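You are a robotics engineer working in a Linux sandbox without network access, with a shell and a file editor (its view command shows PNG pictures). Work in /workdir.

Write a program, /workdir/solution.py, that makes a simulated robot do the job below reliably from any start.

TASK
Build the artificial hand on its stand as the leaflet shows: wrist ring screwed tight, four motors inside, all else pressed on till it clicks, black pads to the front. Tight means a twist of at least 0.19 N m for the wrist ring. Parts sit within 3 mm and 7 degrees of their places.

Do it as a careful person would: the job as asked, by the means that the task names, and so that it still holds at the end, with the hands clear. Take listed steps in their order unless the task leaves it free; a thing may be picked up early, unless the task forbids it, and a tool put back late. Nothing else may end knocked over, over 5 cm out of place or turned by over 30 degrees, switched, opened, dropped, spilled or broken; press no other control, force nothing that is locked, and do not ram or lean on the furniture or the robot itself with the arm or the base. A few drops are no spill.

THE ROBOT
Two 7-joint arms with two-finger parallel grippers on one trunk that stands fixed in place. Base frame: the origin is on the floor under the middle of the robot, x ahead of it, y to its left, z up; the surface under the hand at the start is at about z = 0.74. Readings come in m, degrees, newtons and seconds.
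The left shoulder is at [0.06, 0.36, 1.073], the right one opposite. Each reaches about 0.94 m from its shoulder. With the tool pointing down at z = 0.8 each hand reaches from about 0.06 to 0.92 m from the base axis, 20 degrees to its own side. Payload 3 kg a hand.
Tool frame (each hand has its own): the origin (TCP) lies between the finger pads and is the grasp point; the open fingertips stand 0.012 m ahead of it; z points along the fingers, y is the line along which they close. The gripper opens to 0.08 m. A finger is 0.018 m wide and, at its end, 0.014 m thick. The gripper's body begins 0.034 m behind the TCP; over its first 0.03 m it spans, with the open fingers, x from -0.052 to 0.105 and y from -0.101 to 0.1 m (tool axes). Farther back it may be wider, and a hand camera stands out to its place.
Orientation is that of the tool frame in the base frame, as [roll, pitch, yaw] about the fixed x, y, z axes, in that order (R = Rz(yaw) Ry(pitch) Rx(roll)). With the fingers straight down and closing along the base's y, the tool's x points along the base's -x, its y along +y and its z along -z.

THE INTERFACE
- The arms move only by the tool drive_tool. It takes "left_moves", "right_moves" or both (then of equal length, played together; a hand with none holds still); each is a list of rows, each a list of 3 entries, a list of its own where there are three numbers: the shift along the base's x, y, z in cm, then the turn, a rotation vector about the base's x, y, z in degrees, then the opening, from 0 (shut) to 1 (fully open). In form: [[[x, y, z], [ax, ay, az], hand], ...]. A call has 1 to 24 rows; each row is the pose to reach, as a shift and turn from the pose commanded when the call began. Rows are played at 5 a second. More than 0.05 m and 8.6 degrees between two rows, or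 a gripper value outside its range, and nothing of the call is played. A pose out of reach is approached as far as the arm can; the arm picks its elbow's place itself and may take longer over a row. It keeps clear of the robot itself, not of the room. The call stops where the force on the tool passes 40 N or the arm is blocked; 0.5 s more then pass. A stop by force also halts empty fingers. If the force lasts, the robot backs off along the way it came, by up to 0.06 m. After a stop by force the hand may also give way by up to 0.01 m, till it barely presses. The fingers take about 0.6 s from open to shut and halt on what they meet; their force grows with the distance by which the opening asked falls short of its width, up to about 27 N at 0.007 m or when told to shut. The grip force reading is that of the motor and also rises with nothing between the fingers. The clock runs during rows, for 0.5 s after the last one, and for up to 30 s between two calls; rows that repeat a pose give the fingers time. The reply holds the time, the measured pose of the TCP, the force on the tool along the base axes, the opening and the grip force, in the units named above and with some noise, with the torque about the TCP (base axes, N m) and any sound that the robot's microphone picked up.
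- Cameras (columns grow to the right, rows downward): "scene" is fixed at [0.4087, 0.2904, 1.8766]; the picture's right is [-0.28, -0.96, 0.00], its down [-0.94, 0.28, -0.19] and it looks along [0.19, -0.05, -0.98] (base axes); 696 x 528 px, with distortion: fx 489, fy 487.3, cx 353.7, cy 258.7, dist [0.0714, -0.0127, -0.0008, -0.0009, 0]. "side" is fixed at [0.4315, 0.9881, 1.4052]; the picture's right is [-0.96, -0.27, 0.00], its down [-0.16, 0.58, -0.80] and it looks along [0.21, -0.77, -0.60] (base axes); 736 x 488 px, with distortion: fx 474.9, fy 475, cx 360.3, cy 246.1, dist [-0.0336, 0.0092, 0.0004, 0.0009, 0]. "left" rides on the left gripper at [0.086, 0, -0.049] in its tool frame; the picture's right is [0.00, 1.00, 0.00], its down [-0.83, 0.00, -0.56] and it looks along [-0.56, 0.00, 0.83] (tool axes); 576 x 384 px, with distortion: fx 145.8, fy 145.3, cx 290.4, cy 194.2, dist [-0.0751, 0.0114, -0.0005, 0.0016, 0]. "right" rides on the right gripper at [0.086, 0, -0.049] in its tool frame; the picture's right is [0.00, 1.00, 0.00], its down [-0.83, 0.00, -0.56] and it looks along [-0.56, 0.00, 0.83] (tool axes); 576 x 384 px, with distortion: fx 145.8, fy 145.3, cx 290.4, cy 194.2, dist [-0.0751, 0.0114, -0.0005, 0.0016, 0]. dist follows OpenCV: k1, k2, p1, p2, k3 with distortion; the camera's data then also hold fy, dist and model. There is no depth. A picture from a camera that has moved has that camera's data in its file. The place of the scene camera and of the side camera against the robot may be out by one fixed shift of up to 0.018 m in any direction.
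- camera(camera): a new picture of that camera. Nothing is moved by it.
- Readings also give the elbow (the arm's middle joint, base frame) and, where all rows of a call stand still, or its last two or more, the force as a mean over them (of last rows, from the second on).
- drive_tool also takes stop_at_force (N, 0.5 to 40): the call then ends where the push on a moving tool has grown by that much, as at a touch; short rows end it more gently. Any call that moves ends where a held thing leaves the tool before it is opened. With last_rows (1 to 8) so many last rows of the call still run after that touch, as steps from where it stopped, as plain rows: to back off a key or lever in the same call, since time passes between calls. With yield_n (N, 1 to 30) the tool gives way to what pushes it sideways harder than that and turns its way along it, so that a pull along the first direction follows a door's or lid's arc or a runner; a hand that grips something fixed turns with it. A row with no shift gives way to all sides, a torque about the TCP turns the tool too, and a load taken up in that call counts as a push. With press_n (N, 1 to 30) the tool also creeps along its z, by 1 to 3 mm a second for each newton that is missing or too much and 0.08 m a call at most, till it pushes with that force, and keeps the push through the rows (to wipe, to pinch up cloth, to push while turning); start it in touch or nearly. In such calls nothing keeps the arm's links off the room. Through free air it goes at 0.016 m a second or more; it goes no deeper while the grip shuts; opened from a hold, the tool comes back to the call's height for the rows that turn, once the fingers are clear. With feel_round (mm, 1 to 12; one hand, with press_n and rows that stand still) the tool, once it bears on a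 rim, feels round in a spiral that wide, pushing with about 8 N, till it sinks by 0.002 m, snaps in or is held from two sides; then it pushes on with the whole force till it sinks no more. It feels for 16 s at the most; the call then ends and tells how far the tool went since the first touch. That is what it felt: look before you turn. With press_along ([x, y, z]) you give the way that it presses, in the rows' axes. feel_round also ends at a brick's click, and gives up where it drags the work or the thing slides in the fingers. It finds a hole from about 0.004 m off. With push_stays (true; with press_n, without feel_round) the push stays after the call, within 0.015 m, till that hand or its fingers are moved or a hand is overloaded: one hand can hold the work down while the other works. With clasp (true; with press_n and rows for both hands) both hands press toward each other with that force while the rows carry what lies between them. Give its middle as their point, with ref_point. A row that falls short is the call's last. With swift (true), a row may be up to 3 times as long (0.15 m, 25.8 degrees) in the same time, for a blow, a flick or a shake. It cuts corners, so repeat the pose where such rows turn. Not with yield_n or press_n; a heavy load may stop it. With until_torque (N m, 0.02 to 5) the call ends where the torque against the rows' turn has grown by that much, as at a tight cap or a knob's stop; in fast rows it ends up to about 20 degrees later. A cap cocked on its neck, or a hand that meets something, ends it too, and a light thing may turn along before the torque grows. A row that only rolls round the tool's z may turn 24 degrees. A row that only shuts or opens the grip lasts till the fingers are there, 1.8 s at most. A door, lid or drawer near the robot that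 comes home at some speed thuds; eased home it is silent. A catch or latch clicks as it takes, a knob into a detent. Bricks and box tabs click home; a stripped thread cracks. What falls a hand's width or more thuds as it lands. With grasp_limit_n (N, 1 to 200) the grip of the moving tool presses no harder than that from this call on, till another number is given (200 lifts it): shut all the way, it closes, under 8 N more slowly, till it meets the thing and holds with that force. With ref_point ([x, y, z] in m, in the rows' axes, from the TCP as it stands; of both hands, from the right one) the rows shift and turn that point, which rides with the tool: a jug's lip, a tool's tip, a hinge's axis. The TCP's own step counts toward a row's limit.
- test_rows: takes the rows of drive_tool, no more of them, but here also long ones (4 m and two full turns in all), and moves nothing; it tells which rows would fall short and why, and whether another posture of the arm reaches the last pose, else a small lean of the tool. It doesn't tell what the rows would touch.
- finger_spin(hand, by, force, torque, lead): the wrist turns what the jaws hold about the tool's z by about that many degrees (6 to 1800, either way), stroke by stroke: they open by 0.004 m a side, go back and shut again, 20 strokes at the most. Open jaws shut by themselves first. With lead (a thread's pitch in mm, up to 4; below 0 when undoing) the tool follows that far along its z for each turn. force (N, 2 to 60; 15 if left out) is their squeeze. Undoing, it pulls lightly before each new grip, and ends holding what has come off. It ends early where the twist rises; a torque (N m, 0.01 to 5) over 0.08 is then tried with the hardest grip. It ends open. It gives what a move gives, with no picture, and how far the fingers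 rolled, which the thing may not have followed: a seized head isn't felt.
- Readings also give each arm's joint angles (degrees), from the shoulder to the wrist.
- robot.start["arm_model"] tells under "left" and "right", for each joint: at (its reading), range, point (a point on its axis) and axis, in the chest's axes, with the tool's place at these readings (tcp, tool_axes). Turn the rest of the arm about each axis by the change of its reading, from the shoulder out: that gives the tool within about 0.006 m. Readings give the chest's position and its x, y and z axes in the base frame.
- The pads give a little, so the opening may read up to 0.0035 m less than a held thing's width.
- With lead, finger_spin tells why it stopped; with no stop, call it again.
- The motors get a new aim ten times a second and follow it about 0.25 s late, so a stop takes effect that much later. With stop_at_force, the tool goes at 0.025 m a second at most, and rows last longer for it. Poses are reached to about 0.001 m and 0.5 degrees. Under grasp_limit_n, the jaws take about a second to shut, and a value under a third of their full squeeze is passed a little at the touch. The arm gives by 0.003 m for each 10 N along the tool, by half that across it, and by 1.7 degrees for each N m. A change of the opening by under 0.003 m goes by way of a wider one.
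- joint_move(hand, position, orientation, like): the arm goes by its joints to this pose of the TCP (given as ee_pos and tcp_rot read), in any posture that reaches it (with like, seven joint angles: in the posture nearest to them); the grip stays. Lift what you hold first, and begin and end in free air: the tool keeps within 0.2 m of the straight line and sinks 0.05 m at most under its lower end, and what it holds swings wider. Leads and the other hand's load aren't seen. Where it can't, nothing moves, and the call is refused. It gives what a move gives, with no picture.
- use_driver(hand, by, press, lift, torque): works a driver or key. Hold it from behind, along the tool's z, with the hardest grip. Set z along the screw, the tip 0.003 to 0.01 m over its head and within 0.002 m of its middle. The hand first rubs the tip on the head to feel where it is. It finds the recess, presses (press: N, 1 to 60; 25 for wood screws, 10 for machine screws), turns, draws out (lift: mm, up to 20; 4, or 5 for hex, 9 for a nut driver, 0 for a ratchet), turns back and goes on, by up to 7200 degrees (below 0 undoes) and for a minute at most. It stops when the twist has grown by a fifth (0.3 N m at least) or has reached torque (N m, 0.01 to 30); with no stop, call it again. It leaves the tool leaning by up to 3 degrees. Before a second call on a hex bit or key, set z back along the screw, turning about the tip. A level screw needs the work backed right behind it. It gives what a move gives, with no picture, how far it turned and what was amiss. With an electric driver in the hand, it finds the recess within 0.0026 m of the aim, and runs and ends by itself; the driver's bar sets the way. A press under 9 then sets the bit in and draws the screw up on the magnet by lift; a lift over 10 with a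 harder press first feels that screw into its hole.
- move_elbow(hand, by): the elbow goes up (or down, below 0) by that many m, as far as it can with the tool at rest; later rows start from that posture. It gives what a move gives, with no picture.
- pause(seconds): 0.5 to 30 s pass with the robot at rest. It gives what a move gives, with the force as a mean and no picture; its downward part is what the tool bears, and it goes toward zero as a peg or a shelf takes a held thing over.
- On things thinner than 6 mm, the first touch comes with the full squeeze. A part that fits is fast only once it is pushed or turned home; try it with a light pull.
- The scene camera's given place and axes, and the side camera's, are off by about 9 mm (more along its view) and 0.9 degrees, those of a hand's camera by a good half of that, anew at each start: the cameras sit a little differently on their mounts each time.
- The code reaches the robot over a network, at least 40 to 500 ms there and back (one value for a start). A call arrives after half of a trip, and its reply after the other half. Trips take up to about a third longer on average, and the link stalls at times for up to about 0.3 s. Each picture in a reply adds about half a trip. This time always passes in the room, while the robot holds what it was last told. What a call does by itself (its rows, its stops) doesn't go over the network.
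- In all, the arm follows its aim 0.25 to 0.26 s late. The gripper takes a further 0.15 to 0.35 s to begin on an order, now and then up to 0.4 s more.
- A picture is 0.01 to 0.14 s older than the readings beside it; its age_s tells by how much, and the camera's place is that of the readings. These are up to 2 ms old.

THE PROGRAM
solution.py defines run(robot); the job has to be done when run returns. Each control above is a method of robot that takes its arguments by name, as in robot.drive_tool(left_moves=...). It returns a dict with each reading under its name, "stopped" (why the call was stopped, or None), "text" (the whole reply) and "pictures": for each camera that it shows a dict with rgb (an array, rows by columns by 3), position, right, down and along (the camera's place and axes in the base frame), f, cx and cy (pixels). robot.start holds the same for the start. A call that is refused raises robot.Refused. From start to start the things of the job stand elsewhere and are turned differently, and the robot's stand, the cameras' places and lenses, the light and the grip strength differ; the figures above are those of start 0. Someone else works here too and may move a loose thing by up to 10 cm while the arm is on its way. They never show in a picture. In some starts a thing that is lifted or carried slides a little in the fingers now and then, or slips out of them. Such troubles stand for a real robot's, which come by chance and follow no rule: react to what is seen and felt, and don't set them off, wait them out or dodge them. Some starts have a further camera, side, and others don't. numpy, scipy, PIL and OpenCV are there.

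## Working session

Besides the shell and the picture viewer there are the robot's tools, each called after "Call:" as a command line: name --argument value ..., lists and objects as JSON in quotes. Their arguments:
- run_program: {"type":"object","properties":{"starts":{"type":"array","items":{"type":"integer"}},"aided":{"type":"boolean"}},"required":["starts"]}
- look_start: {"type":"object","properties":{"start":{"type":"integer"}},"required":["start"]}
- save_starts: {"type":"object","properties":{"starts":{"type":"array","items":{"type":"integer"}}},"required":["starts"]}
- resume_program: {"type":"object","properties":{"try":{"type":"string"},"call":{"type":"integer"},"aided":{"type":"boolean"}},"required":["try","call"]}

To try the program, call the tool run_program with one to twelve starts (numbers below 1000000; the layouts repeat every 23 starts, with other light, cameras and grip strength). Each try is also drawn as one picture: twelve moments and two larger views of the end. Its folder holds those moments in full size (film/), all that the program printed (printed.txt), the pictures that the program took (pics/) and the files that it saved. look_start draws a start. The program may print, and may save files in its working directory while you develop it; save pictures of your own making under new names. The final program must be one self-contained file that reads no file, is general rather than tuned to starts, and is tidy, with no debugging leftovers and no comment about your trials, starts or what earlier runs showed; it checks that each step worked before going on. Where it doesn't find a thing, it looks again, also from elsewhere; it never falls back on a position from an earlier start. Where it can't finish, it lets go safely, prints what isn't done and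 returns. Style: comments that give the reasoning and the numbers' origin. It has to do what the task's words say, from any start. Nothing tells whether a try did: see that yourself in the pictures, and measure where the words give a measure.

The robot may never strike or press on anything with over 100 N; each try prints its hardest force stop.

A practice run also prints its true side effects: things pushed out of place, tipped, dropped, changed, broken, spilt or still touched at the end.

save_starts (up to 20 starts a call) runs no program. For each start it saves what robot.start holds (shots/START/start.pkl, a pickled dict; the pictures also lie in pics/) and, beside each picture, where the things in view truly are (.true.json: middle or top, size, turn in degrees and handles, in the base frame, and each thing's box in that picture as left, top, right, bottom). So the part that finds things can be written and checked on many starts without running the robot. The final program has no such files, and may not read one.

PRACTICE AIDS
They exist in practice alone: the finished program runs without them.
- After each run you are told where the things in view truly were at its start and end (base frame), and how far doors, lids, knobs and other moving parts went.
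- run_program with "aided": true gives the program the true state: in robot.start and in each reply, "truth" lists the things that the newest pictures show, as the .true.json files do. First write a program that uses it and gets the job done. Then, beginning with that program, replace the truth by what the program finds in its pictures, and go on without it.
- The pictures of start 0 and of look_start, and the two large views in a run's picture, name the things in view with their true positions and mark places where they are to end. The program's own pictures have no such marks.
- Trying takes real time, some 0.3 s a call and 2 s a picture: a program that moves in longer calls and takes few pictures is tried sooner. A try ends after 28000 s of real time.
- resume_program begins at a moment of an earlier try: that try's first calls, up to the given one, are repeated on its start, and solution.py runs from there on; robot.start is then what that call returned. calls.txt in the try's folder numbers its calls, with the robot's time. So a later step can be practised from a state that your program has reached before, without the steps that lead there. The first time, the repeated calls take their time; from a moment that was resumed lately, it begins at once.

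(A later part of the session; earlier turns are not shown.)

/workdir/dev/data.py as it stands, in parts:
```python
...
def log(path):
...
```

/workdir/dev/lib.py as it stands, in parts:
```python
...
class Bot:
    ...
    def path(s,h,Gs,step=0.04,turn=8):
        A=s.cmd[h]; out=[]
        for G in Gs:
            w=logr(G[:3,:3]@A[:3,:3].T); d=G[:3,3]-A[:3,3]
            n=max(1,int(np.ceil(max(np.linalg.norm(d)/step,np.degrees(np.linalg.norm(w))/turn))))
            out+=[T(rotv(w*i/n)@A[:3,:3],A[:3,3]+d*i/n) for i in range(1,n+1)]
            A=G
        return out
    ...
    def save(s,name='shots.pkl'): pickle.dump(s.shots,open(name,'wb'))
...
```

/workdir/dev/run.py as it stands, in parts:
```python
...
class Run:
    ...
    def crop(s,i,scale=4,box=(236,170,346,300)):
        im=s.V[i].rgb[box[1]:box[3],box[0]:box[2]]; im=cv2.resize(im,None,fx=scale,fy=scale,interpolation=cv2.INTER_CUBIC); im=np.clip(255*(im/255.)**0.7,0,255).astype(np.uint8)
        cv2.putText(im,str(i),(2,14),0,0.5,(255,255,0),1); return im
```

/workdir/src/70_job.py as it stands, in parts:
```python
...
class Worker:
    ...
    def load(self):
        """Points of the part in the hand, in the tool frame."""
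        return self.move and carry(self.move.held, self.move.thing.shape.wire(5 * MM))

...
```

View /workdir/v/end051b.png

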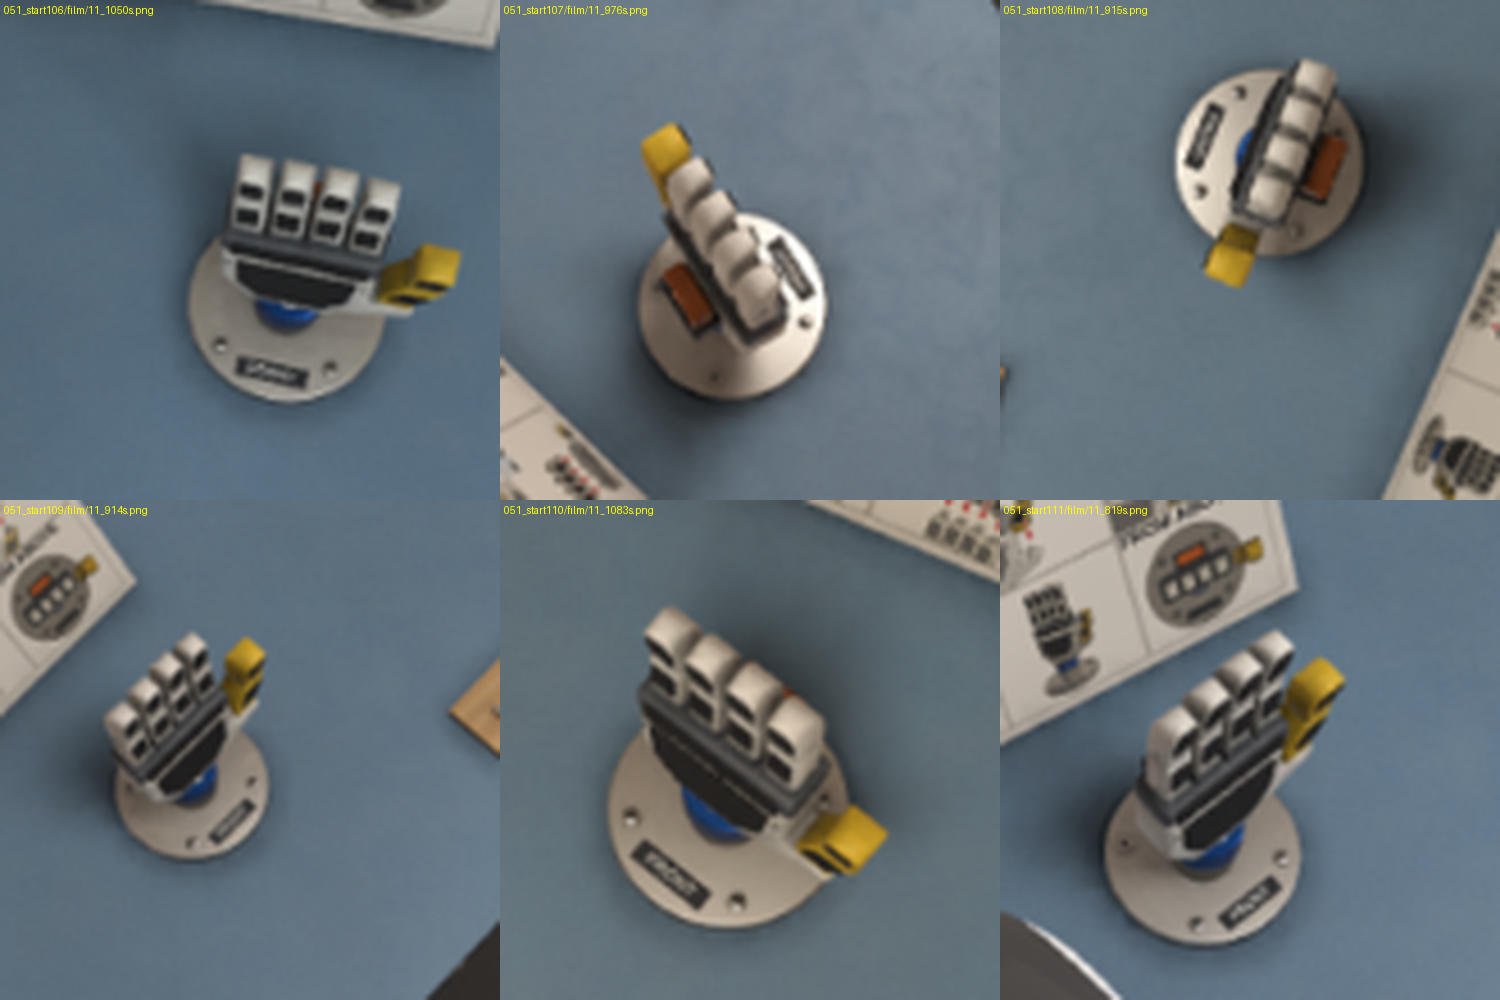

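```bash
cd /workdir; ls src; wc -l src/*; cat src/70_job.py
```

```text
00_head.py
10_geometry.py
20_arm.py
30_shapes.py
40_views.py
45_kinds.py
50_finding.py
55_scene.py
60_planning.py
70_job.py
    17 src/00_head.py
   114 src/10_geometry.py
   181 src/20_arm.py
   183 src/30_shapes.py
   261 src/40_views.py
   154 src/45_kinds.py
   382 src/50_finding.py
   154 src/55_scene.py
   480 src/60_planning.py
   602 src/70_job.py
  2528 total
# ------------------------------------------------------------------------------------------
# Looking and moving
# ------------------------------------------------------------------------------------------

# Tool poses (x, y, heading, tilt) from which the hand cameras see every place within reach from
# several sides: a near row and a far row looking away from the robot, and a row looking back.
SURVEY = {
    'right': [(0.60, -0.31, -20, 0), (0.60, -0.13, 20, 0), (0.60, 0.05, -20, 0), (0.70, 0.02, -85, -10),
              (0.74, -0.13, -25, 5), (0.74, -0.31, 25, 5),
              (0.76, -0.31, 100, -10), (0.79, -0.26, 160, -20), (0.79, -0.06, 190, -20)],
    'left': [(0.60, 0.62, 20, 0), (0.60, 0.44, -20, 0), (0.60, 0.26, 20, 0), (0.60, 0.10, -20, 0), (0.72, 0.03, 60, -5),
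             (0.74, 0.13, 10, 5), (0.74, 0.28, -25, 5), (0.74, 0.44, 25, 5), (0.74, 0.62, -25, 5), (0.76, 0.62, -130, -15),
             (0.79, 0.44, -175, -20), (0.79, 0.26, -160, -20), (0.79, 0.08, -190, -20), (0.77, 0.22, -90, -5)]}
SURVEY_HEIGHT = TABLE + 0.135  # the fingertips pass 48 mm over the tallest part
TOUCH = 3  # N; the force reading is noisy by about half a newton


class Worker:
    """Moves the arms about, one at a time, and keeps the scene up to date."""

    def __init__(self, robot):
        self.link = Link(robot)
        self.arms = [Arm(self.link, side) for side in ('left', 'right')]
        self.cameras = {arm: Camera(arm) for arm in self.arms}
        self.scene = Scene()
        self.planner = Planner(self.scene, self.arms)
        self.out = list(self.arms)  # the arms that aren't parked
        self.move = None  # the move whose part is in the hand
        self.lost = []  # where parts were last known to be before they went missing
        self.aim = None  # the arm and the tool pose that are to blame if something goes wrong now

    def check(self, reply=None):
        """Raises Trouble if the part is no longer in the hand, or if a call was cut short."""
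        move = self.move
        if move and move.arm.width < max(move.width - 6 * MM, move.width / 2):
            if move.arm.width > 3 * MM and move.arm.stay(3) and move.arm.width > 3 * MM:  # the fingers take 0.6 s to shut
                move.width, move.held, move.dangling = move.arm.width, shift(0, 0, 0.015) @ move.held, True
                raise Trouble(f'the {move.thing.kind.name} has slid down, and hangs by a thinner piece')
            # The slip is felt most of a second late, in which the hand goes on by up to 0.12 m.
            way = (move.arm.pose - move.thing.pose)[:2, 3]
            self.lost.append(np.r_[move.arm.pose[:2, 3] - unit(way) * min(np.linalg.norm(way), 0.12), TABLE + 0.02])
            self.scene.suspected += [Thing(move.thing.kind, raised(move.goal, height)) for height in (0, 0.008, 0.018)]
            self.move = self.aim = None
            raise Trouble(f'the {move.thing.kind.name} slipped out')
        if reply and reply['stopped']:
            raise Trouble(reply['stopped'])

    def travel(self, arm, tool, hover, opening=0):
        """Brings a hand to `hover` above a tool pose."""
        goal = raised(tool, hover)
        for other in list(self.out):
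            if other is not arm or arm.wound and not self.move:
                self.park(other)
        self.out, self.planner.working = [arm], arm
        # After a long way the arm may be 2 mm off. Where that is too much it stops higher up, and feels its way down.
        points = np.vstack([BODY, finger_points(arm.width), self.load()] if self.move else [BODY, finger_points(opening)])
        spare = max(self.planner.room().lift(goal, points, 5) + 3 * MM, 0)
        above = raised(goal, spare)
        self.follow(arm, above, opening, 2, hover + spare)
        if spare:
            self.check(arm.play(np.concatenate([[above], blend(above, goal, step=0.005)]), stop_at_force=TOUCH + 1))
        if distance(arm.pose, goal) > 10 * MM or angle_between(arm.pose, goal) > 4:
            raise Trouble(f'the {arm.side} arm fell short')

    def load(self):
        """Points of the part in the hand, in the tool frame."""
        return self.move and carry(self.move.held, self.move.thing.shape.wire(5 * MM))

    def follow(self, arm, goal, opening, settle=0, drop=0):
        up, onward = self.planner.airspace().route(arm, goal, opening, self.load(), drop)
        if len(up) and opening != arm.opening:  # the fingers may still be among the parts
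            self.check(arm.play(up[:-1]))
            up = up[:0]
        arm.opening = opening
        reply = arm.play(np.concatenate([up, onward]), settle)
        self.check()
        if reply['stopped']:
            self.scene.suspected.append(Thing(UNKNOWN, shift(*arm.pose[:3, 3])))
            raise Trouble(reply['stopped'])

    def park(self, arm):
        """High over the table's near corner, out of the other arm's way. Joints that are wound up are unwound."""
        goal = tool_pose((0.58, np.sign(arm.shoulder[1]) * 0.52, TABLE + 0.32), 0, -20)
        try:
            self.follow(arm, goal, arm.opening)
        except Trouble as trouble:  # a move by joints doesn't see the room, so it must start from high up and near by
            print(f'Taking the {arm.side} arm back another way: {trouble}')
            for place in (np.r_[arm.pose[:2, 3], goal[2, 3]], np.r_[goal[0, 3], arm.pose[1, 3], goal[2, 3]]):
                self.check(arm.go(frame(arm.pose[:3, :3], place), 0.025))
            if arm.pose[2, 3] < goal[2, 3] - 0.05:
                raise
        if arm.wound or distance(arm.pose, goal) > 0.02 or abs(arm.joints[2]) > np.radians(15):
            self.check(self.link.call(
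                'joint_move', hand=arm.side, like=np.degrees(arm.solve(goal[None])[0][0]).tolist(), position=goal[:3, 3].tolist(),
                orientation=Rotation.from_matrix(goal[:3, :3]).as_euler('xyz', degrees=True).tolist()))
        self.out.remove(arm)

    def pictures(self, viewpoints):
        views = []
        for arm, tool in viewpoints:
            try:
                self.travel(arm, raised(tool, self.planner.airspace().shortfall(tool)), 0, WIDEST)
                views.append(self.cameras[arm].shoot())
            except Trouble as trouble:
                print(f'A picture is left out: {trouble}')
        return views

    def survey(self, aside=0):
        return self.pictures((arm, tool_pose((x, y + aside, SURVEY_HEIGHT), *turn))
                             for arm in self.arms[::-1] for x, y, *turn in SURVEY[arm.side])

    def look_at(self, point, count, back=0.1, height=0.08):
        return self.pictures(self.planner.viewpoints(point, count, back, height))

    def notice(self, views):
        self.lost += [thing.middle for thing in self.scene.drop_moved(views)]

    def take_stock(self):
        """Finds the stand and all the parts, and takes a closer look at the stand."""
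        cameras = list(self.cameras.values())
        for aside in (0, 0.04, -0.04):
            try:
                views = self.survey(aside)
                self.scene.take_stock(cameras, views)
            except Trouble as trouble:
                print(f'Looking again: {trouble}')
            if self.scene.of_kind('stand'):
                break
        else:
            raise Trouble('the stand was not found')
        self.notice(views)
        stand, = self.scene.of_kind('stand')
        close = self.look_at(stand.middle, 4, 0.14, 0.07)
        stand.views += close
        self.scene.face_stand(stand)
        self.scene.calibrate(cameras)
        self.notice(close)
        self.scene.search(close)  # from low down, what stands on its plate shows against the table
        self.find_lost()
        self.find_missing()
        return stand

    def find_lost(self):
        """Looks for missing parts near where they were lost."""
        while self.lost:
            spot = self.lost.pop()
            looks = [(spot, 4, 0.1, 0.13), (spot, 4, 0.2, 0.13)]
            for palm in self.scene.of_kind('palm'):
                if palm.built and np.linalg.norm((spot - palm.middle)[:2]) < 0.16:
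                    # The part may lie on top of the hand, or on the stand's plate, which only shows from low down.
                    x, y, top = *palm.pose[:2, 3], max(thing.top for thing in self.scene.things if thing.built)
                    looks = [looks[0], (np.array([x, y, top]), 4, 0.13, 0.1), looks[1], (np.array([x, y, TABLE + 0.02]), 5, 0.15, 0.03)]
            for look in looks:
                if self.scene.missing():
                    self.search(self.look_at(*look))
        self.inspect()

    def find_missing(self):
        """Looks for them everywhere."""
        for aside in (0.04, -0.04):
            if self.scene.missing():
                self.search(self.survey(aside))
        self.find_lost()

    def search(self, views):
        self.notice(views)
        self.scene.search(views)

    def inspect(self):
        """Whatever could be taken for something else, or be turned another way, is found anew from close by."""
        count = 0
        while len(doubtful := [thing for thing in self.scene.loose if thing.doubtful]) > count:
            count = len(doubtful)
            doubtful.sort(key=lambda thing: thing.middle[1])
            views = [view for thing in doubtful for view in self.look_at(thing.middle, 3, 0.09, 0.06)]
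            self.scene.things = [thing for thing in self.scene.things if thing not in doubtful]
            self.scene.search(views + list({id(view): view for thing in doubtful for view in thing.views}.values()))
        for thing in self.scene.things:
            thing.doubtful = False


# ------------------------------------------------------------------------------------------
# Handling the parts
# ------------------------------------------------------------------------------------------

STRAIGHT_DOWN = [0, 0, -1]


class Builder(Worker):
    def pick(self, move):
        """Takes the part up, unless a close look shows it so far off that the move must be planned anew."""
        arm, thing, planned, skewed = move.arm, move.thing, move.pick, any(move.skew)
        entry = self.planner.entry(thing, planned, move.pick_opening)
        hover = max(thing.top + 0.024 - (planned @ entry)[2, 3], 0.025)  # the fingertips' corners reach 15 mm past the TCP
        self.aim = arm, planned
        self.travel(arm, planned @ entry, hover, move.pick_opening)
        if not thing.built:
            self.confirm(thing, self.cameras[arm].shoot())
        if distance(planned, move.pick) > 3 * MM or angle_between(planned, move.pick) > 6:
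            return False
        arm.go(raised(move.pick @ entry, hover - 0.008))
        if not arm.go(move.pick @ entry, 0.005, stop_at_force=TOUCH + 1)['stopped'] and entry is BACK:
            arm.go(move.pick, 0.005, stop_at_force=TOUCH + 1)
        gripped = arm.pose[2, 3] < move.pick[2, 3] + 3 * MM
        x, _, z = (inverse(arm.pose) @ move.pick)[:3, 3]  # the arm's own error; along y the fingers centre the part
        if gripped:
            arm.set_fingers(0)
            if skewed:  # the part swings into line once its foot is off the table
                arm.go(raised(arm.pose, 8 * MM), 0.004)
            gripped = abs(arm.width - move.width) < (6 if skewed else 4) * MM
            if skewed and not gripped:
                arm.go(move.pick, 0.004, stop_at_force=TOUCH)
        if not gripped:
            arm.set_fingers(move.pick_opening)
            self.withdraw(arm, entry, hover)
            self.lose(thing)
            raise Trouble(f'the fingers did not close on the {thing.kind.name} as meant')
        move.held = move.gripped = shift(x, 0, z) @ move.held
        self.scene.things.remove(thing)
        self.move = move
        if not move.attached:
            self.check(arm.go(raised(arm.pose, 0.026), 0.013))  # clear of a rack's pegs
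            self.regard_held()
        return True

    def withdraw(self, arm, entry, rise):
        if entry is BACK:
            arm.go(arm.pose @ BACK, 0.015)
        arm.go(raised(arm.pose, rise), 0.015)

    def shove(self, shove):
        arm, thing = shove.arm, shove.thing
        entry, hover = shift(*shove.out) @ shove.start, max(thing.top + 0.03 - shove.start[2, 3], 0.03)
        self.aim = arm, shove.start
        self.travel(arm, entry, hover, shove.opening)
        arm.go(raised(entry, -4 * MM * shove.dragging), 0.004, stop_at_force=TOUCH)
        down = arm.pose[2, 3] < entry[2, 3] + 3 * MM
        if down and shove.dragging:
            arm.go(raised(shove.end, (arm.pose - shove.start)[2, 3]), 0.002, press_n=2, press_along=STRAIGHT_DOWN)
        elif down and shove.out.any() and arm.go(shove.start, 0.004, stop_at_force=TOUCH)['stopped']:
            arm.go(entry, 0.01)
        elif down:
            arm.go(shove.end, 0.004, stop_at_force=TOUCH + 1)  # the parts weigh little: more means that it is stuck
            arm.go(shift(*0.008 * unit((shove.start - shove.end)[:3, 3])) @ arm.pose)
            arm.go(shift(*shove.out) @ arm.pose, 0.01)
        arm.go(raised(arm.pose, hover), 0.02)
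        self.planner.failures.append(self.aim)
        self.lose(thing)

    def lose(self, thing):
        if thing in self.scene.things:
            self.scene.things.remove(thing)
            self.lost.append(thing.middle)

    def confirm(self, thing, view):
        """Checks in a close picture that a part is still where it was and faces that way, and corrects its pose."""
        item, = self.scene.evidence([view], thing)
        if item.gain(thing.kind, thing.pose[None])[1, 0] < 20:  # pixels; a neighbour hides it, so the fingers must tell
            return
        steps = itertools.product(*[np.arange(-12, 13, 3) * MM] * 2, [0], [0], [0], np.radians([-15, 0, 15]))
        poses = np.array([moved_about(thing.pose, thing.middle, np.array(step)) for step in steps])
        poses = [thing.pose, *poses[np.argsort(-item.gain(thing.kind, poses, 2)[0])[:5]], *look_alikes(thing, thing.kind)]
        pose, support = refit(item, thing.kind, poses, self.scene.others(thing), reaches=(4, 3, 2, 2),
                              spread=(3, 3, 0, 0, 0, 6))
        before, thing.pose = thing.pose, min(pose @ thing.kind.twins, key=lambda twin: angle_between(twin, thing.pose))
        self.notice([view])
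        mistaken = any(other.built and overlap(thing, other) for other in self.scene.of_kind(thing.kind.name))
        if support < 0.25 or mistaken or angle_between(before, thing.pose) > 45 or thing not in self.scene.things:
            self.lose(thing)
            raise Trouble(f'the {thing.kind.name} is not where it was')
< truncated lines 292-338 >
....thing)

    def lower_onto(self, step):
        """Brings the part over its place and down till it touches. Returns the tool's pose once it is home."""
        move = self.move
        arm, planned = move.arm, move.goal @ inverse(move.gripped)
        self.aim = arm, planned
        self.travel(arm, move.put, step.depth + 0.011)
        self.regard_held()
        if (distance(move.put, planned) > 3 * MM or angle_between(move.put, planned) > 4) and not self.has_room(move):
            raise Trouble(f'the {step.kind.name} has shifted too far in the fingers')
        home = move.put
        for height in (step.depth + 0.004, -1 * MM):  # the second leg starts with the arm's error taken out
            arm.go(raised(home, height), 0.004, stop_at_force=TOUCH)
            self.check()
        return home

    def press(self, force, **options):
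        self.move.arm.stay(4, press_n=force, press_along=STRAIGHT_DOWN, **options)
        self.check()

    def back_off(self, step, home):
        arm = self.move.arm
        self.check(arm.go(raised(arm.pose, home[2, 3] + step.depth + 0.008 - arm.pose[2, 3]), 0.008))

    def press_on(self, step):
        """Puts the part in the hand into its place; all but the motors click in there, at about 8 N."""
        def clicked():
            return latches and 'snap' in self.link.sounds[heard:]

        arm, latches, heard = self.move.arm, step.kind.latches, len(self.link.sounds)
        for _ in range(2):
            home = self.lower_onto(step)
            touched = (arm.pose - home)[2, 3]
            if not clicked() and touched > 4 * MM:
                self.press(5, feel_round=4)
            if not clicked() and 5 * MM < (arm.pose - home)[2, 3] < touched - 3 * MM:
                # Feeling round has tipped it between the pads, and it has gone in aslant. Back over the place it stands straight.
                self.check(arm.go(raised(home, (arm.pose - home)[2, 3]), 0.001))
                self.press(5)
            seated = arm.pose[2, 3] < home[2, 3] + 5 * MM and np.linalg.norm((arm.pose - home)[:2, 3]) < 6 * MM
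            for force in (10, 16, 22) if latches else (4,):
                if seated and not clicked():
                    self.press(force)
            if clicked() or seated and not latches and abs(arm.pose[2, 3] - home[2, 3]) < 4 * MM:
                self.let_go(0.03)
                if clicked() and self.link.sounds[-1] == 'pop':
                    raise Trouble(f'the {step.kind.name} has come loose again')
                return
            self.back_off(step, home)
        raise Trouble(f'the {step.kind.name} did not go home')

    def screw_on(self, step):
        """Sets the ring on the thread, which begins 15 mm above its place, and spins it tight."""
        move = self.move
        arm = move.arm
        home, stop = move.put if move.attached else self.lower_onto(step), None
        for options in ({}, {'feel_round': 3}):
            if arm.pose[2, 3] > home[2, 3] + 10 * MM:
                self.press(4, **options)
        if arm.pose[2, 3] < home[2, 3] + 17 * MM:
            stop = self.spin(1, 0.3)  # a good margin over the 0.19 N m that is asked for
            if 'twist' in stop and self.ring_gap() < 2.5 * MM:
                move.put_opening = 0.07
                return self.let_go(0.05)
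            self.spin(-1, 0.6)  # it is cocked, or beside the thread: off with it
            arm.set_fingers(0)
        self.back_off(step, home)
        if stop == '':  # it looks the same both ways up, but upside down it turns on and on
            self.put_aside(move.goal)
            move.thing.pose = move.thing.pose @ shift(*2 * RING.middle) @ about('x', 180)
        raise Trouble('the wrist ring did not screw home')

    def spin(self, way, torque):
        """Turns the ring along its thread of 2 mm pitch. Returns why it stopped."""
        for _ in range(3):  # a call makes three turns, and the thread takes three or four
            stop = self.link.call('finger_spin', hand=self.move.arm.side, by=way * 1500, lead=way * 2, torque=torque, force=15)['stopped']
            if stop:
                return stop
        return ''

    def ring_gap(self):
        """How far above its place a picture shows the ring."""
        move = self.move
        item, = self.scene.evidence([self.cameras[move.arm].shoot()])
        poses = np.array([raised(move.goal, height * MM) for height in range(0, 16, 3)])
        return (refit(item, move.thing.kind, poses, [], spread=(0.3, 0.3, 2, 0.3, 0.3, 0))[0] - move.goal)[2, 3]

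    def put_aside(self, place):
        """After trouble: sets the part in the hand down on a free spot."""
        move = self.move
        picks = np.full((len(self.arms), 1, len(move.thing.kind.grips.costs)), np.inf)
        picks[self.arms.index(move.arm), 0, move.grip] = 0
        move.thing.pose = move.arm.pose @ move.held
        other = self.planner.staging(move.thing, place, self.scene.things, picks=(picks, np.zeros(picks.shape[1:])))
        if other is None:
            raise Trouble(f'there is no place to set the {move.thing.kind.name} down')
        move.goal, move.put_opening, move.cost = other.goal, other.put_opening, other.cost
        self.set_down()


class Job(Builder):
    def __init__(self, robot):
        super().__init__(robot)
        self.steps, self.done = leaflet_steps(range(4)), 0
        self.origin = None  # the palm's frame on the stand
        self.shoves = 0  # made in this step

    def run(self):
        stand = self.take_stock()
        self.origin, self.scene.handled = stand.pose @ PALM_ON_STAND, True
        # Far fingers first: the hand leans towards its shoulder, over the places that are still free.
        shoulder = min((arm.shoulder for arm in self.arms), key=lambda point: np.linalg.norm(point - stand.middle))
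        self.steps = leaflet_steps(range(4)[::-1 if (stand.middle - shoulder) @ stand.pose[:3, 0] > 0 else 1])
        while self.done < len(self.steps):
            self.carry_out(self.steps[self.done])
            self.done += 1
            self.make_fast()

    def loosened(self):
        """How many of the built parts have been heard to come loose again."""
        sounds = self.link.sounds
        return sum(step.kind.latches for step in self.steps[:self.done]) - sounds.count('snap') + sounds.count('pop')

    def make_fast(self):
        """A pop tells that a part has come loose, but not which. So those that can still be gripped are pressed again,
        each with all that it stands on, and the nearest first. One that has fallen off is fitted anew.
        """
        hands, self.link.hands_at_pop = self.link.hands_at_pop, None
        suspects = [step for step in self.steps[:self.done] if step.kind.latches and hands is not None]
        for step in sorted(suspects, key=lambda step: np.linalg.norm(hands - step.thing.middle, axis=1).min()):
            move = self.loosened() > 0 and not self.move and self.planner.direct(step.thing, step.thing.pose)
            try:
                if move and self.pick(move):
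                    print(f'After a pop, the {step.kind.name} is pressed again')
                    for force in (10, 16):
                        if self.loosened() > 0:
                            self.press(force)
                    self.let_go(0.03)
            except Trouble as trouble:
                print(f'{step.kind.name}: {trouble}')
            if step.thing not in self.scene.things:
                step.thing.built = False
                self.done -= 1
                self.steps.remove(step)
                self.steps.insert(self.done, step)

    def carry_out(self, step):
        """Works at a step till it is done. After trouble it clears the hand, looks again and plans anew."""
        place, troubles, searches = self.origin @ step.place, 0, 0
        self.planner.failures, self.scene.suspected, self.shoves = [], [], 0
        for _ in range(60):
            self.aim = None
            try:
                if self.move:
                    self.put_aside(place)
                self.find_lost()
                if not self.candidates(step) and searches < 2:
                    searches += 1
                    self.find_missing()
                    if not self.candidates(step):  # it may have dropped onto its place; the look before the grip will tell
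                        self.scene.things.append(Thing(step.kind, raised(place, 2 * MM)))
                move, final = self.next_move(step, place)
                if isinstance(move, Shove):
                    self.shoves += 1
                    self.shove(move)
                elif self.pick(move):
                    if final:
                        (self.screw_on if step.kind.name == 'wrist ring' else self.press_on)(step)
                        step.thing, move.thing.built = move.thing, True
                        return
                    self.set_down()
            except Trouble as trouble:
                print(f'{step.kind.name}: {trouble}')
                self.planner.failures += [self.aim] * bool(self.aim)
                troubles += 1
                if troubles == 12:
                    break
        raise Trouble(f'the {step.kind.name} could not be fitted')

    def candidates(self, step):
        return [thing for thing in self.scene.loose if thing.kind is step.kind]

    def outlook(self, thing):
        """A part's place, and the things that will stand about when its turn comes; of like parts, the last one's."""
        if thing.kind is self.steps[self.done].kind:
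            return self.origin @ self.steps[self.done].place, self.scene.others(thing)
        last = max(k for k, step in enumerate(self.steps) if step.kind is thing.kind)
        coming = [Thing(step.kind, self.origin @ step.place, built=True) for step in self.steps[self.done:last]]
        return self.origin @ self.steps[last].place, coming + [other for other in self.scene.things if other not in self.scene.loose]

    def in_the_way(self, thing):
        """Whether a part must be moved now: the spinning fingers would hit it, or the built hand will shut it in."""
        if self.done == 0:
            points = carry(inverse(self.origin) @ thing.pose, thing.kind.skin[0])
            if ((np.linalg.norm(points[:, :2], axis=1) < 0.062) & (points[:, 2] > -0.03)).any():
                return True
        if not thing.cleared:
            picks = self.planner.picks(thing, Room(self.scene.floor, self.outlook(thing)[1]))[0]
            thing.cleared = (picks.min(1) + thing.kind.grips.costs).min() < 5
        return not thing.cleared

    def next_move(self, step, place):
        """The move to make next, and whether it ends in the step's place."""
        for thing in sorted(self.scene.loose, key=lambda thing: -thing.top):
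            if thing.kind is not step.kind and self.in_the_way(thing):
                move = self.staging(thing) or self.unblocking([thing]) or self.skewed_staging(thing) or self.shoving(thing)
                if move:
                    return move, False
                thing.cleared = True
        things = self.candidates(step)
        things = [thing for thing in things if thing.foot > TABLE + 0.03] or things  # one that lies on the hand is in the way
        if not things:
            raise Trouble('none is to be found')
        direct = cheapest(self.planner.direct(thing, place) for thing in things)
        if direct:  # one that has failed twice, or is more awkward than two easy moves, goes by way of another spot
            tries = sum(arm is direct.arm and distance(tool, direct.pick) < 0.03 for arm, tool in self.planner.failures)
            limit = NO_WAY_ON if tries > 1 else direct.cost - 1
            move = limit > 6 and cheapest(map(self.staging, things), limit)
            return (move, False) if move else (direct, True)
        move = (cheapest(map(self.staging, things), NO_WAY_ON) or self.unblocking(things, place)
                or cheapest(map(self.skewed_staging, things), NO_WAY_ON) or cheapest(map(self.shoving, things)))
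        if move is None:
            for thing in things:  # it may have been seen wrongly
                self.lose(thing)
            raise Trouble('no way to grip it was found')
        return move, False

    def shoving(self, thing):
        return self.planner.roll(thing) or self.planner.shove(thing, self.outlook(thing)[0]) if self.shoves < 8 else None

    def staging(self, thing, avoided=()):
        return self.planner.staging(thing, *self.outlook(thing), avoided)

    def skewed_staging(self, thing, avoided=()):
        return self.planner.skewed_staging(thing, *self.outlook(thing), avoided)

    def unblocking(self, things, place=None):
        """A move of a neighbour that keeps the hand from some like parts, or from their place."""
        def freedom(*gone):
            """Of the two, fetching and fitting, how many are possible once some neighbours are gone."""
            fetched = any(np.isfinite(self.planner.picks(thing, self.planner.room(thing, *gone))[0].min()) for thing in things)
            fitted = place is None or np.isfinite(self.planner.fits(things[0].kind, place, self.planner.room(*things, *gone))[0].min())
            return int(fetched) + int(fitted)

        def gap(other):
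            return min(np.linalg.norm((other.middle - point)[:2]) for point in points)

        points = [thing.middle for thing in things] + ([] if place is None else [place[:3, 3]])
        near = [other for other in self.scene.loose if other not in things and gap(other) < NEIGHBOURHOOD]
        if freedom(*near) > freedom():
            for other in sorted(near, key=lambda other: (-freedom(other), gap(other))):
                move = self.staging(other, points) or self.skewed_staging(other, points)
                if move:
                    return move
        return None

    def finish(self):
        """Puts down whatever is still in the hand, and takes both hands away."""
        try:
            if self.move:
                self.put_aside(self.origin)
        except Trouble as trouble:
            print(f'Letting go where the part is: {trouble}')
        try:
            if self.move:
                arm = self.move.arm
                arm.go(raised(arm.pose, TABLE + 0.015 - arm.pose[2, 3]), 0.005, stop_at_force=TOUCH)
                self.let_go(0.05)
            for arm in list(self.out):
                self.park(arm)
        except Trouble as trouble:
            print(f'The hands could not be taken away: {trouble}')


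def run(robot):
    job = Job(robot)
    try:
        job.run()
    except Exception as trouble:  # whatever it was, the hands must still let go and clear the table
        print(f'Giving up: {trouble!r}')
    job.finish()
    left = [step.kind.name for step in job.steps[job.done:]]
    print('Not done: ' + ', '.join(left) if left else 'Every part is fitted.')
    if job.loosened() > 0:
        print('A part was heard to come loose, and has not clicked in again.')
```

```bash
cd /workdir; ls runs/051_start107/pics | grep png | tr '\n' ' '; echo; python - <<'E'
import glob, json, numpy as np
for f in sorted(glob.glob('runs/051_start107/pics/*.json')):
    j=json.load(open(f))
    n=int(f.split('/')[-1][:3])
    if n>250: print(f.split('/')[-1], np.round(j['position'],3), np.round(j['along'],2))
E
sed -n 290,340p src/70_job.py
```

```text
000_left.png 000_right.png 000_scene.png 000_side.png 004_right.png 006_right.png 009_right.png 011_right.png 014_right.png 016_right.png 019_right.png 021_right.png 024_right.png 029_left.png 032_left.png 034_left.png 037_left.png 039_left.png 042_left.png 044_left.png 047_left.png 049_left.png 052_left.png 054_left.png 057_left.png 059_left.png 062_left.png 065_left.png 067_left.png 070_left.png 075_right.png 080_left.png 087_left.png 090_left.png 098_left.png 100_left.png 102_left.png 105_left.png 109_left.png 114_left.png 117_left.png 126_left.png 130_left.png 135_left.png 137_left.png 146_left.png 152_left.png 155_left.png 157_left.png 159_left.png 161_left.png 164_left.png 169_left.png 171_left.png 180_left.png 185_left.png 187_left.png 196_left.png 201_left.png 203_left.png 211_left.png 216_left.png 219_left.png 228_left.png 230_left.png 232_left.png 234_left.png 238_left.png 243_left.png 246_left.png 248_left.png 250_left.png 252_left.png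 255_left.png 260_left.png 262_left.png 271_left.png 276_left.png 278_left.png 286_left.png 292_left.png 295_left.png 305_left.png 311_left.png 315_left.png 323_left.png 328_left.png 331_left.png 339_left.png 344_left.png 346_left.png 355_left.png 360_left.png 363_left.png 371_left.png 376_left.png 381_left.png 389_left.png 394_left.png 397_left.png 406_left.png 411_left.png 415_left.png 423_left.png 429_left.png 431_left.png 440_left.png 445_left.png 448_left.png 456_left.png 461_left.png 464_left.png 472_right.png 477_right.png 479_right.png 490_left.png 495_left.png 498_left.png 
252_left.json [0.714 0.171 0.888] [ 0.1   0.56 -0.82]
255_left.json [0.676 0.338 0.849] [ 0.36 -0.43 -0.83]
260_left.json [0.676 0.336 0.85 ] [ 0.37 -0.43 -0.82]
262_left.json [0.738 0.223 0.966] [ 0.15 -0.54 -0.83]
271_left.json [0.72  0.029 0.874] [-0.25  0.03 -0.97]
276_left.json [0.715 0.03  0.859] [-0.24  0.03 -0.97]
278_left.json [0.759 0.167 0.986] [-0.   -0.24 -0.97]
286_left.json [ 0.647 -0.052  0.858] [-0.54 -0.17 -0.83]
292_left.json [ 0.647 -0.053  0.857] [-0.54 -0.17 -0.83]
295_left.json [0.877 0.109 0.954] [-0.56 -0.   -0.83]
305_left.json [0.734 0.383 0.882] [-0.17  0.19 -0.97]
311_left.json [0.734 0.384 0.871] [-0.16  0.19 -0.97]
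315_left.json [0.757 0.105 0.954] [-0.   -0.25 -0.97]
323_left.json [0.615 0.091 0.847] [-0.22 -0.52 -0.82]
328_left.json [0.616 0.091 0.834] [-0.22 -0.53 -0.82]
331_left.json [0.75  0.124 0.952] [ 0.08 -0.56 -0.82]
339_left.json [0.655 0.575 0.864] [ 0.28 -0.49 -0.82]
344_left.json [0.652 0.576 0.841] [ 0.29 -0.49 -0.82]
346_left.json [0.674 0.079 0.994] [ 0.56 -0.   -0.83]
355_left.json [0.525 0.222 0.87 ] [ 0.42 -0.25 -0.87]
360_left.json [0.522 0.224 0.849] [ 0.42 -0.24 -0.87]
363_left.json [0.758 0.182 1.004] [ 0.   -0.49 -0.87]
371_left.json [0.781 0.621 0.854] [-0.62 -0.08 -0.78]
376_left.json [0.776 0.624 0.834] [-0.63 -0.07 -0.78]
381_left.json [0.692 0.13  0.832] [-0.45 -0.44 -0.78]
389_left.json [0.572 0.012 0.869] [ 0.34  0.35 -0.87]
394_left.json [0.571 0.014 0.848] [ 0.34  0.34 -0.88]
397_left.json [0.762 0.038 1.002] [-0.01  0.49 -0.87]
406_left.json [0.72  0.162 0.862] [ 0.42  0.37 -0.83]
411_left.json [0.722 0.16  0.841] [ 0.41  0.38 -0.83]
415_left.json [0.758 0.228 0.987] [ 0.   -0.56 -0.83]
423_left.json [0.556 0.134 0.858] [ 0.54  0.13 -0.83]
429_left.json [0.558 0.133 0.843] [ 0.54  0.13 -0.83]
431_left.json [0.676 0.076 1.032] [ 0.56 -0.   -0.83]
440_left.json [ 0.781 -0.015  0.854] [-0.32 -0.48 -0.82]
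445_left.json [ 0.782 -0.012  0.838] [-0.32 -0.48 -0.82]
448_left.json [0.748 0.183 1.033] [ 0.14 -0.56 -0.82]
456_left.json [ 0.646 -0.101  0.823] [ 0.78 -0.23 -0.58]
461_left.json [ 0.642 -0.106  0.816] [ 0.79 -0.2  -0.58]
464_left.json [0.753 0.221 1.007] [ 0.09 -0.81 -0.58]
472_right.json [ 0.643 -0.286  0.863] [ 0.35  0.34 -0.87]
477_right.json [ 0.639 -0.282  0.848] [ 0.35  0.33 -0.88]
479_right.json [ 0.75  -0.012  0.846] [-0.47  0.13 -0.87]
490_left.json [0.686 0.088 0.862] [ 0.01 -0.51 -0.86]
495_left.json [0.687 0.09  0.844] [-0.01 -0.51 -0.86]
498_left.json [0.749 0.224 1.031] [ 0.13 -0.49 -0.86]
        room = self.planner.room()
        costs, openings = room.rate(move.put[None], np.array([move.width]), np.array([move.span]))
        return np.isfinite(costs + room.reach_costs(move.arm, move.put[None]))[0]

    def let_go(self, rise):
        """Opens, rises clear and enters the part in the scene at its goal."""
        move, self.move = self.move, None
        move.thing.pose, move.thing.views = move.goal, []
        self.scene.things.append(move.thing)
        move.arm.set_fingers(move.put_opening)
        self.withdraw(move.arm, self.planner.entry(move.thing, move.put, move.put_opening), rise)

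    def set_down(self):
        move = self.move
        arm = move.arm
        self.planner.shunned.append(move.goal[:3, 3])
        self.travel(arm, move.put, 0.025)
        if not move.dangling:
            self.regard_held()
            self.check(arm.go(raised(move.put, 0.012)))
        arm.go(raised(move.put, -0.02 if move.dangling else -6 * MM), 0.003, stop_at_force=TOUCH - 1)
        self.check()
        arm.go(raised(arm.pose, max(arm.push - 1, 0) * 0.3 * MM))  # the arm gives 0.3 mm for each newton
        self.let_go(max(move.thing.shape.radius, 0.03))
        self.planner.shunned.pop()
        move.thing.cleared = move.cost < NO_WAY_ON
        if lay_flat(move.thing.kind, move.goal)[1] > 1 or any(move.skew) or move.dangling:  # it may have dropped anyhow
            self.lose(move.thing)

    def lower_onto(self, step):
        """Brings the part over its place and down till it touches. Returns the tool's pose once it is home."""
        move = self.move
        arm, planned = move.arm, move.goal @ inverse(move.gripped)
        self.aim = arm, planned
        self.travel(arm, move.put, step.depth + 0.011)
        self.regard_held()
        if (distance(move.put, planned) > 3 * MM or angle_between(move.put, planned) > 4) and not self.has_room(move):
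            raise Trouble(f'the {step.kind.name} has shifted too far in the fingers')
        home = move.put
        for height in (step.depth + 0.004, -1 * MM):  # the second leg starts with the arm's error taken out
            arm.go(raised(home, height), 0.004, stop_at_force=TOUCH)
            self.check()
        return home

    def press(self, force, **options):
        self.move.arm.stay(4, press_n=force, press_along=STRAIGHT_DOWN, **options)
        self.check()

    def back_off(self, step, home):
        arm = self.move.arm
        self.check(arm.go(raised(arm.pose, home[2, 3] + step.depth + 0.008 - arm.pose[2, 3]), 0.008))
```

```bash
cd /workdir; python - <<'E'
from PIL import Image, ImageDraw
r='runs/051_start107/pics/'
fs=['278','346','363','376','381','397','406','415','431']
W=Image.new('RGB',(1500,1200))
for i,n in enumerate(fs):
    im=Image.open(r+n+'_left.png').convert('RGB').crop((165,90,415,290)).resize((500,400),Image.LANCZOS)
    ImageDraw.Draw(im).text((4,4),n,fill='yellow')
    W.paste(im,((i%3)*500,(i//3)*400))
W.save('v/s107.png')
E
sed -n 335,356p runs/051_start107/calls.txt
```

```text
335 749.6 s drive_tool
336 750.9 s drive_tool
337 751.1 s camera
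338 756.4 s drive_tool
339 758.4 s drive_tool
340 764.0 s drive_tool
341 764.2 s camera
342 765.6 s drive_tool
343 767.5 s drive_tool
344 768.4 s drive_tool
345 769.7 s drive_tool
346 771.0 s drive_tool
347 775.1 s drive_tool
348 778.8 s drive_tool
349 779.0 s camera
350 780.5 s drive_tool
351 782.8 s drive_tool
352 784.0 s drive_tool
353 785.4 s drive_tool
354 785.5 s camera
355 789.8 s drive_tool
356 791.7 s drive_tool
```

View /workdir/v/s107.png

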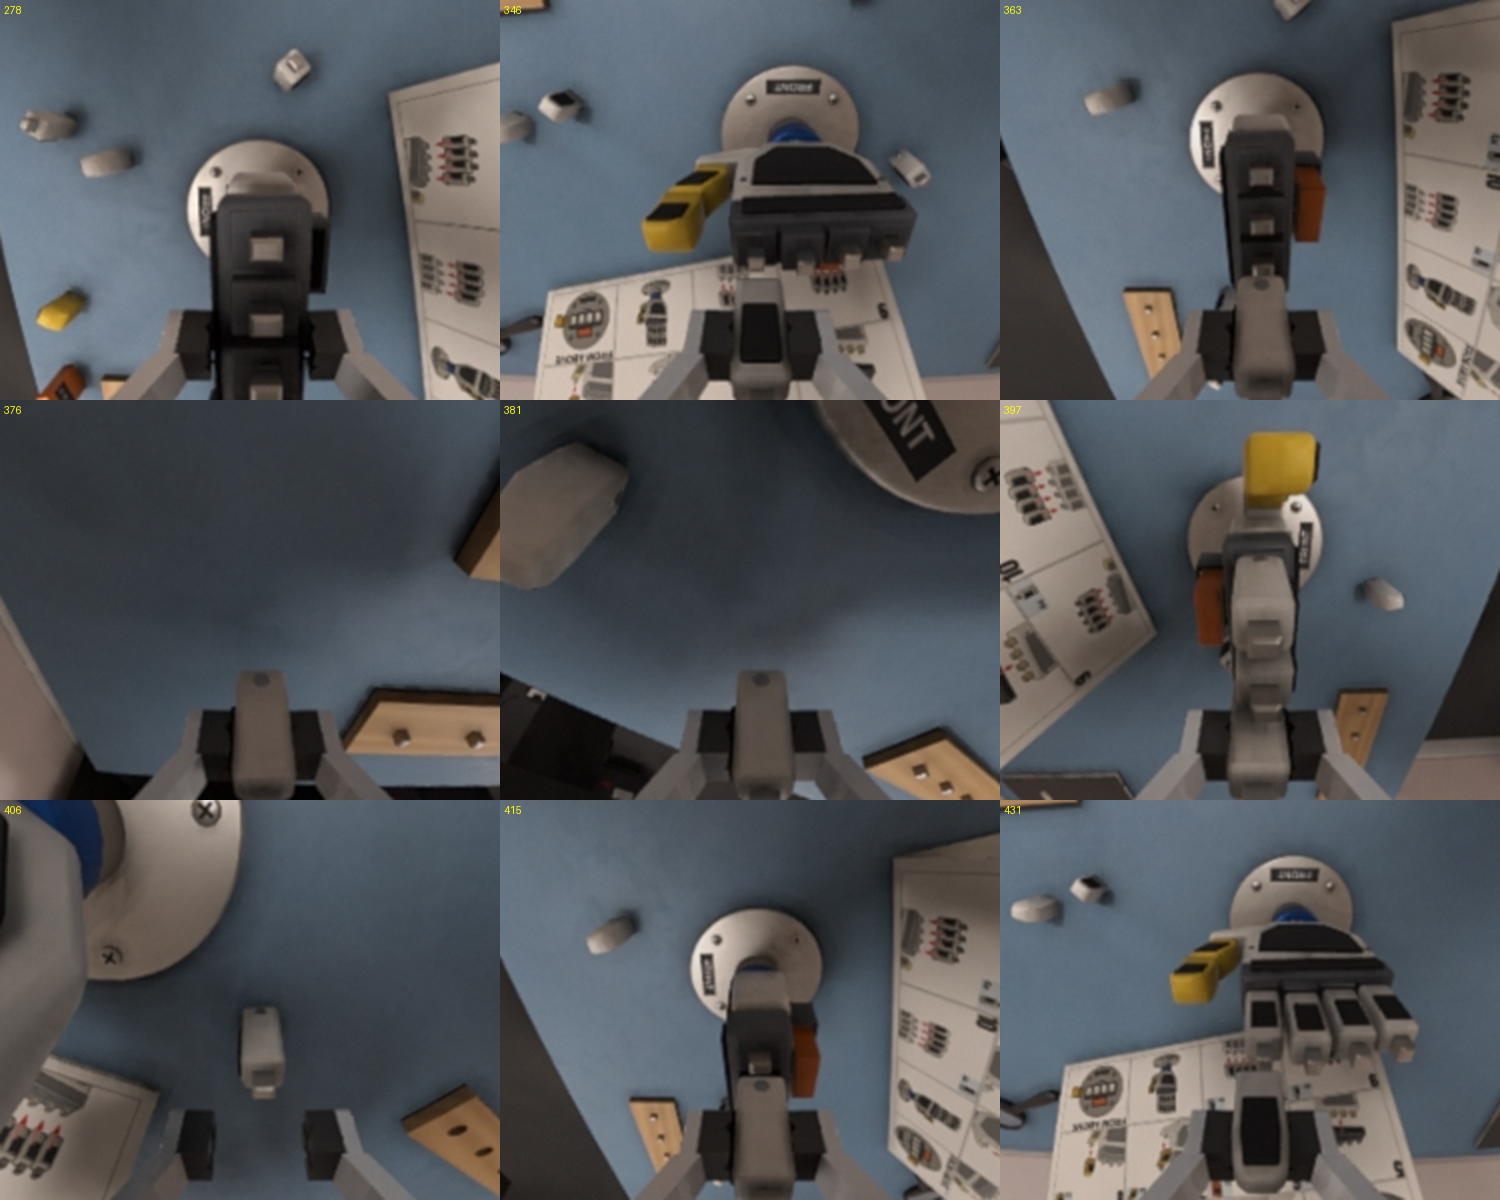

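```bash
cd /workdir; cat dev/run.py | head -60; ls runs | tail -60 | tr '\n' ' '; ls runs/047* runs/046* 2>/dev/null | head -40
```

```text
"loading a full run"
from data import *
def states(path):
    out=[]
    with open(path+'/states.pkl','rb') as f:
        while True:
            try: out.append(pickle.load(f))
            except (EOFError,pickle.UnpicklingError): return out
class Run:
    def __init__(s,tag):
        s.path=sorted(glob.glob(f'/workdir/runs/{tag}*'))[0]; s.L=L=log(s.path); s.S=states(s.path)
        R=Replay(L); s.link=link=Link(R); s.arms={h:Arm(link,h) for h in('left','right')}; s.cams={h:Camera(a) for h,a in s.arms.items()}; s.V={}
        for i,(n,k,r) in enumerate(L):
            if 'left_ee_pos' in r: link.readings=r
            if n=='camera' and k['camera'] in s.cams: R.i=i; s.V[i]=s.cams[k['camera']].shoot()
        if s.S:
            for c,e,col in zip(s.cams.values(),s.S[0]['err'],s.S[0]['col']): c.error=e; c.table_colour=col
    def scene(s,n):
        c=[x for x in s.S if x['n']<=n][-1]; sc=Scene(); sc.things=[Thing(Kind('leaflet',Shape([('any',c['leaf'][0])]),rests=np.eye(4)[None]),c['leaf'][1])]
        for name,P,b in c['things']: t=Thing(KINDS[name],P); t.built=b; sc.things.append(t)
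        sc.beyond,sc.top,sc.floor=s.S[0]['maps']; return sc
    def tool(s,i,h):
        r=s.L[i][2]; return frame(Rotation.from_euler('xyz', r[h+'_tcp_rot'], degrees=True).as_matrix(), r[h+'_ee_pos'])
    def crop(s,i,scale=4,box=(236,170,346,300)):
        im=s.V[i].rgb[box[1]:box[3],box[0]:box[2]]; im=cv2.resize(im,None,fx=scale,fy=scale,interpolation=cv2.INTER_CUBIC); im=np.clip(255*(im/255.)**0.7,0,255).astype(np.uint8)
        cv2.putText(im,str(i),(2,14),0,0.5,(255,255,0),1); return im
033_start51 033_start53 034_start48 035_start49 036_start53 037_start51 038_start49 039_start55 039_start56 039_start59 039_start63 039_start64 040_start21 040_start3 041_start69 041_start70 041_start71 041_start73 041_start75 041_start76 042_start74 042_start77 042_start78 042_start79 042_start80 042_start81 043_start82 043_start83 043_start84 043_start85 043_start86 043_start87 044_start88 044_start89 044_start90 044_start91 044_start92 044_start93 045_start92 045_start93 046_start93 047_start92 048_start94 048_start95 048_start96 048_start97 048_start98 048_start99 050_start100 050_start101 050_start102 050_start103 050_start104 050_start105 051_start106 051_start107 051_start108 051_start109 051_start110 051_start111 runs/046_start93:
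calls.txt
film
film.png
printed.txt
solution.py

runs/047_start92:
calls.txt
film
film.png
log.pkl
printed.txt
solution.py
states.pkl
trace.txt
```

```bash
cd /workdir/dev; OMP_NUM_THREADS=1 python - <<'E'
from run import *
import glob
for p in sorted(glob.glob('/workdir/runs/04[123]_*')):
    try: L=log(p)
    except Exception as e: print(p,e); continue
    for n,k,r in L:
        if n=='finger_spin':
            h=k['hand']
            t=r.get('text','')
            print(p[-11:],k['by'],'|',r['stopped'],'|',r.get(h+'_torque'))
    last=t
print(last)
E
```

```text
041_start69 1500 | None | [-0.02, 0.01, 0.01]
041_start69 1500 | the twist at the wrist rose to the torque asked for | [0.01, -0.02, 0.03]
041_start70 1500 | None | [0.0, -0.01, 0.02]
041_start70 1500 | the twist at the wrist rose to the torque asked for | [-0.02, 0.01, 0.04]
041_start71 1500 | None | [-0.03, -0.03, 0.0]
041_start71 1500 | the twist at the wrist rose to the torque asked for | [-0.04, -0.04, 0.0]
041_start73 1500 | None | [0.02, 0.02, -0.01]
041_start73 1500 | the twist at the wrist rose to the torque asked for | [-0.03, -0.02, 0.0]
041_start75 1500 | None | [-0.05, -0.03, 0.02]
041_start75 1500 | the twist at the wrist rose to the torque asked for | [0.01, -0.01, -0.01]
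041_start76 1500 | None | [-0.02, 0.03, 0.05]
041_start76 1500 | the twist at the wrist rose to the torque asked for | [0.02, 0.02, -0.03]
042_start74 1500 | None | [-0.01, -0.05, -0.04]
042_start74 1500 | the twist at the wrist rose to the torque asked for | [0.0, 0.01, 0.02]
042_start77 1500 | None | [-0.01, 0.01, 0.01]
042_start77 1500 | the twist at the wrist rose to the torque asked for | [0.02, 0.0, -0.01]
042_start78 1500 | the twist at the wrist rose to the torque asked for | [-0.03, 0.01, -0.03]
042_start79 1500 | None | [0.01, 0.03, 0.01]
042_start79 1500 | the twist at the wrist rose to the torque asked for | [-0.01, 0.0, 0.01]
042_start80 1500 | None | [-0.03, -0.04, 0.02]
042_start80 1500 | the twist at the wrist rose to the torque asked for | [-0.01, -0.04, -0.03]
042_start81 1500 | the twist at the wrist rose to the torque asked for | [0.0, 0.02, -0.04]
043_start82 1500 | None | [0.03, 0.02, 0.0]
043_start82 1500 | the twist at the wrist rose to the torque asked for | [-0.02, 0.02, -0.02]
043_start83 1500 | None | [0.0, 0.02, -0.01]
043_start83 1500 | the twist at the wrist rose to the torque asked for | [0.0, 0.02, -0.02]
043_start84 1500 | None | [-0.02, 0.0, -0.02]
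043_start84 1500 | the twist at the wrist rose to the torque asked for | [0.0, 0.02, 0.03]
043_start85 1500 | None | [0.01, 0.0, 0.01]
043_start85 1500 | the twist at the wrist rose to the torque asked for | [-0.04, -0.01, 0.02]
043_start86 1500 | None | [-0.01, -0.01, 0.01]
043_start86 1500 | the twist at the wrist rose to the torque asked for | [-0.03, 0.0, -0.01]
043_start87 1500 | None | [-0.01, 0.02, -0.01]
043_start87 1500 | the twist at the wrist rose to the torque asked for | [-0.01, 0.02, 0.0]
time: 320.4
left_ee_pos: [0.7602, 0.1098, 0.7921]
left_tcp_rot: [-179.9, 0.5, 118.9]
left_ft_force: [-0.1, 0.0, 0.2]
left_mean force: [-0.03, 0.08, 0.04]
left_torque: [-0.01, 0.02, 0.0]
left_width: 0.0672
left_gripper_force: 0.2
left_joint angles: [13.3, 56.1, 8.7, 74.4, -8.9, 49.8, -37.3]
left_elbow: [0.3547, 0.2772, 1.1819]
right_ee_pos: [0.5794, -0.5209, 1.0603]
right_tcp_rot: [179.8, -19.9, 179.9]
right_ft_force: [-0.6, -0.2, -0.3]
right_mean force: [0.11, -0.07, 0.01]
right_torque: [0.02, 0.0, -0.02]
right_width: 0.0801
right_gripper_force: 0.0
right_joint angles: [-7.8, 11.7, -8.2, 102.6, -3.6, 85.0, -15.1]
right_elbow: [0.2009, -0.3917, 1.368]
chest position: [-0.0002, 0.0, 1.073]
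chest axes: [[1.0, 0.0, 0.0], [0.0, 1.0, 0.0], [0.0, 0.0, 1.0]]
fingers rolled: 2.0
strokes: 2
stopped: the twist at the wrist rose to the torque asked for
```

```bash
cd /workdir/dev; OMP_NUM_THREADS=1 timeout 500 python - <<'E'
from run import *
import glob, collections, os
C=collections.Counter()
for p in sorted(glob.glob('/workdir/runs/0*')):
    if not os.path.exists(p+'/log.pkl'): continue
    try: L=log(p)
    except Exception as e: continue
    for n,k,r in L:
        if n=='finger_spin': C[(k.get('by')>0,k.get('torque'),r['stopped'])]+=1
for k,v in C.items(): print(v,k)
E
```

```text
70 (True, 0.3, 'the twist at the wrist rose to the torque asked for')
97 (True, 0.3, None)
11 (False, 0.6, 'it has come off its thread and is still held')
```

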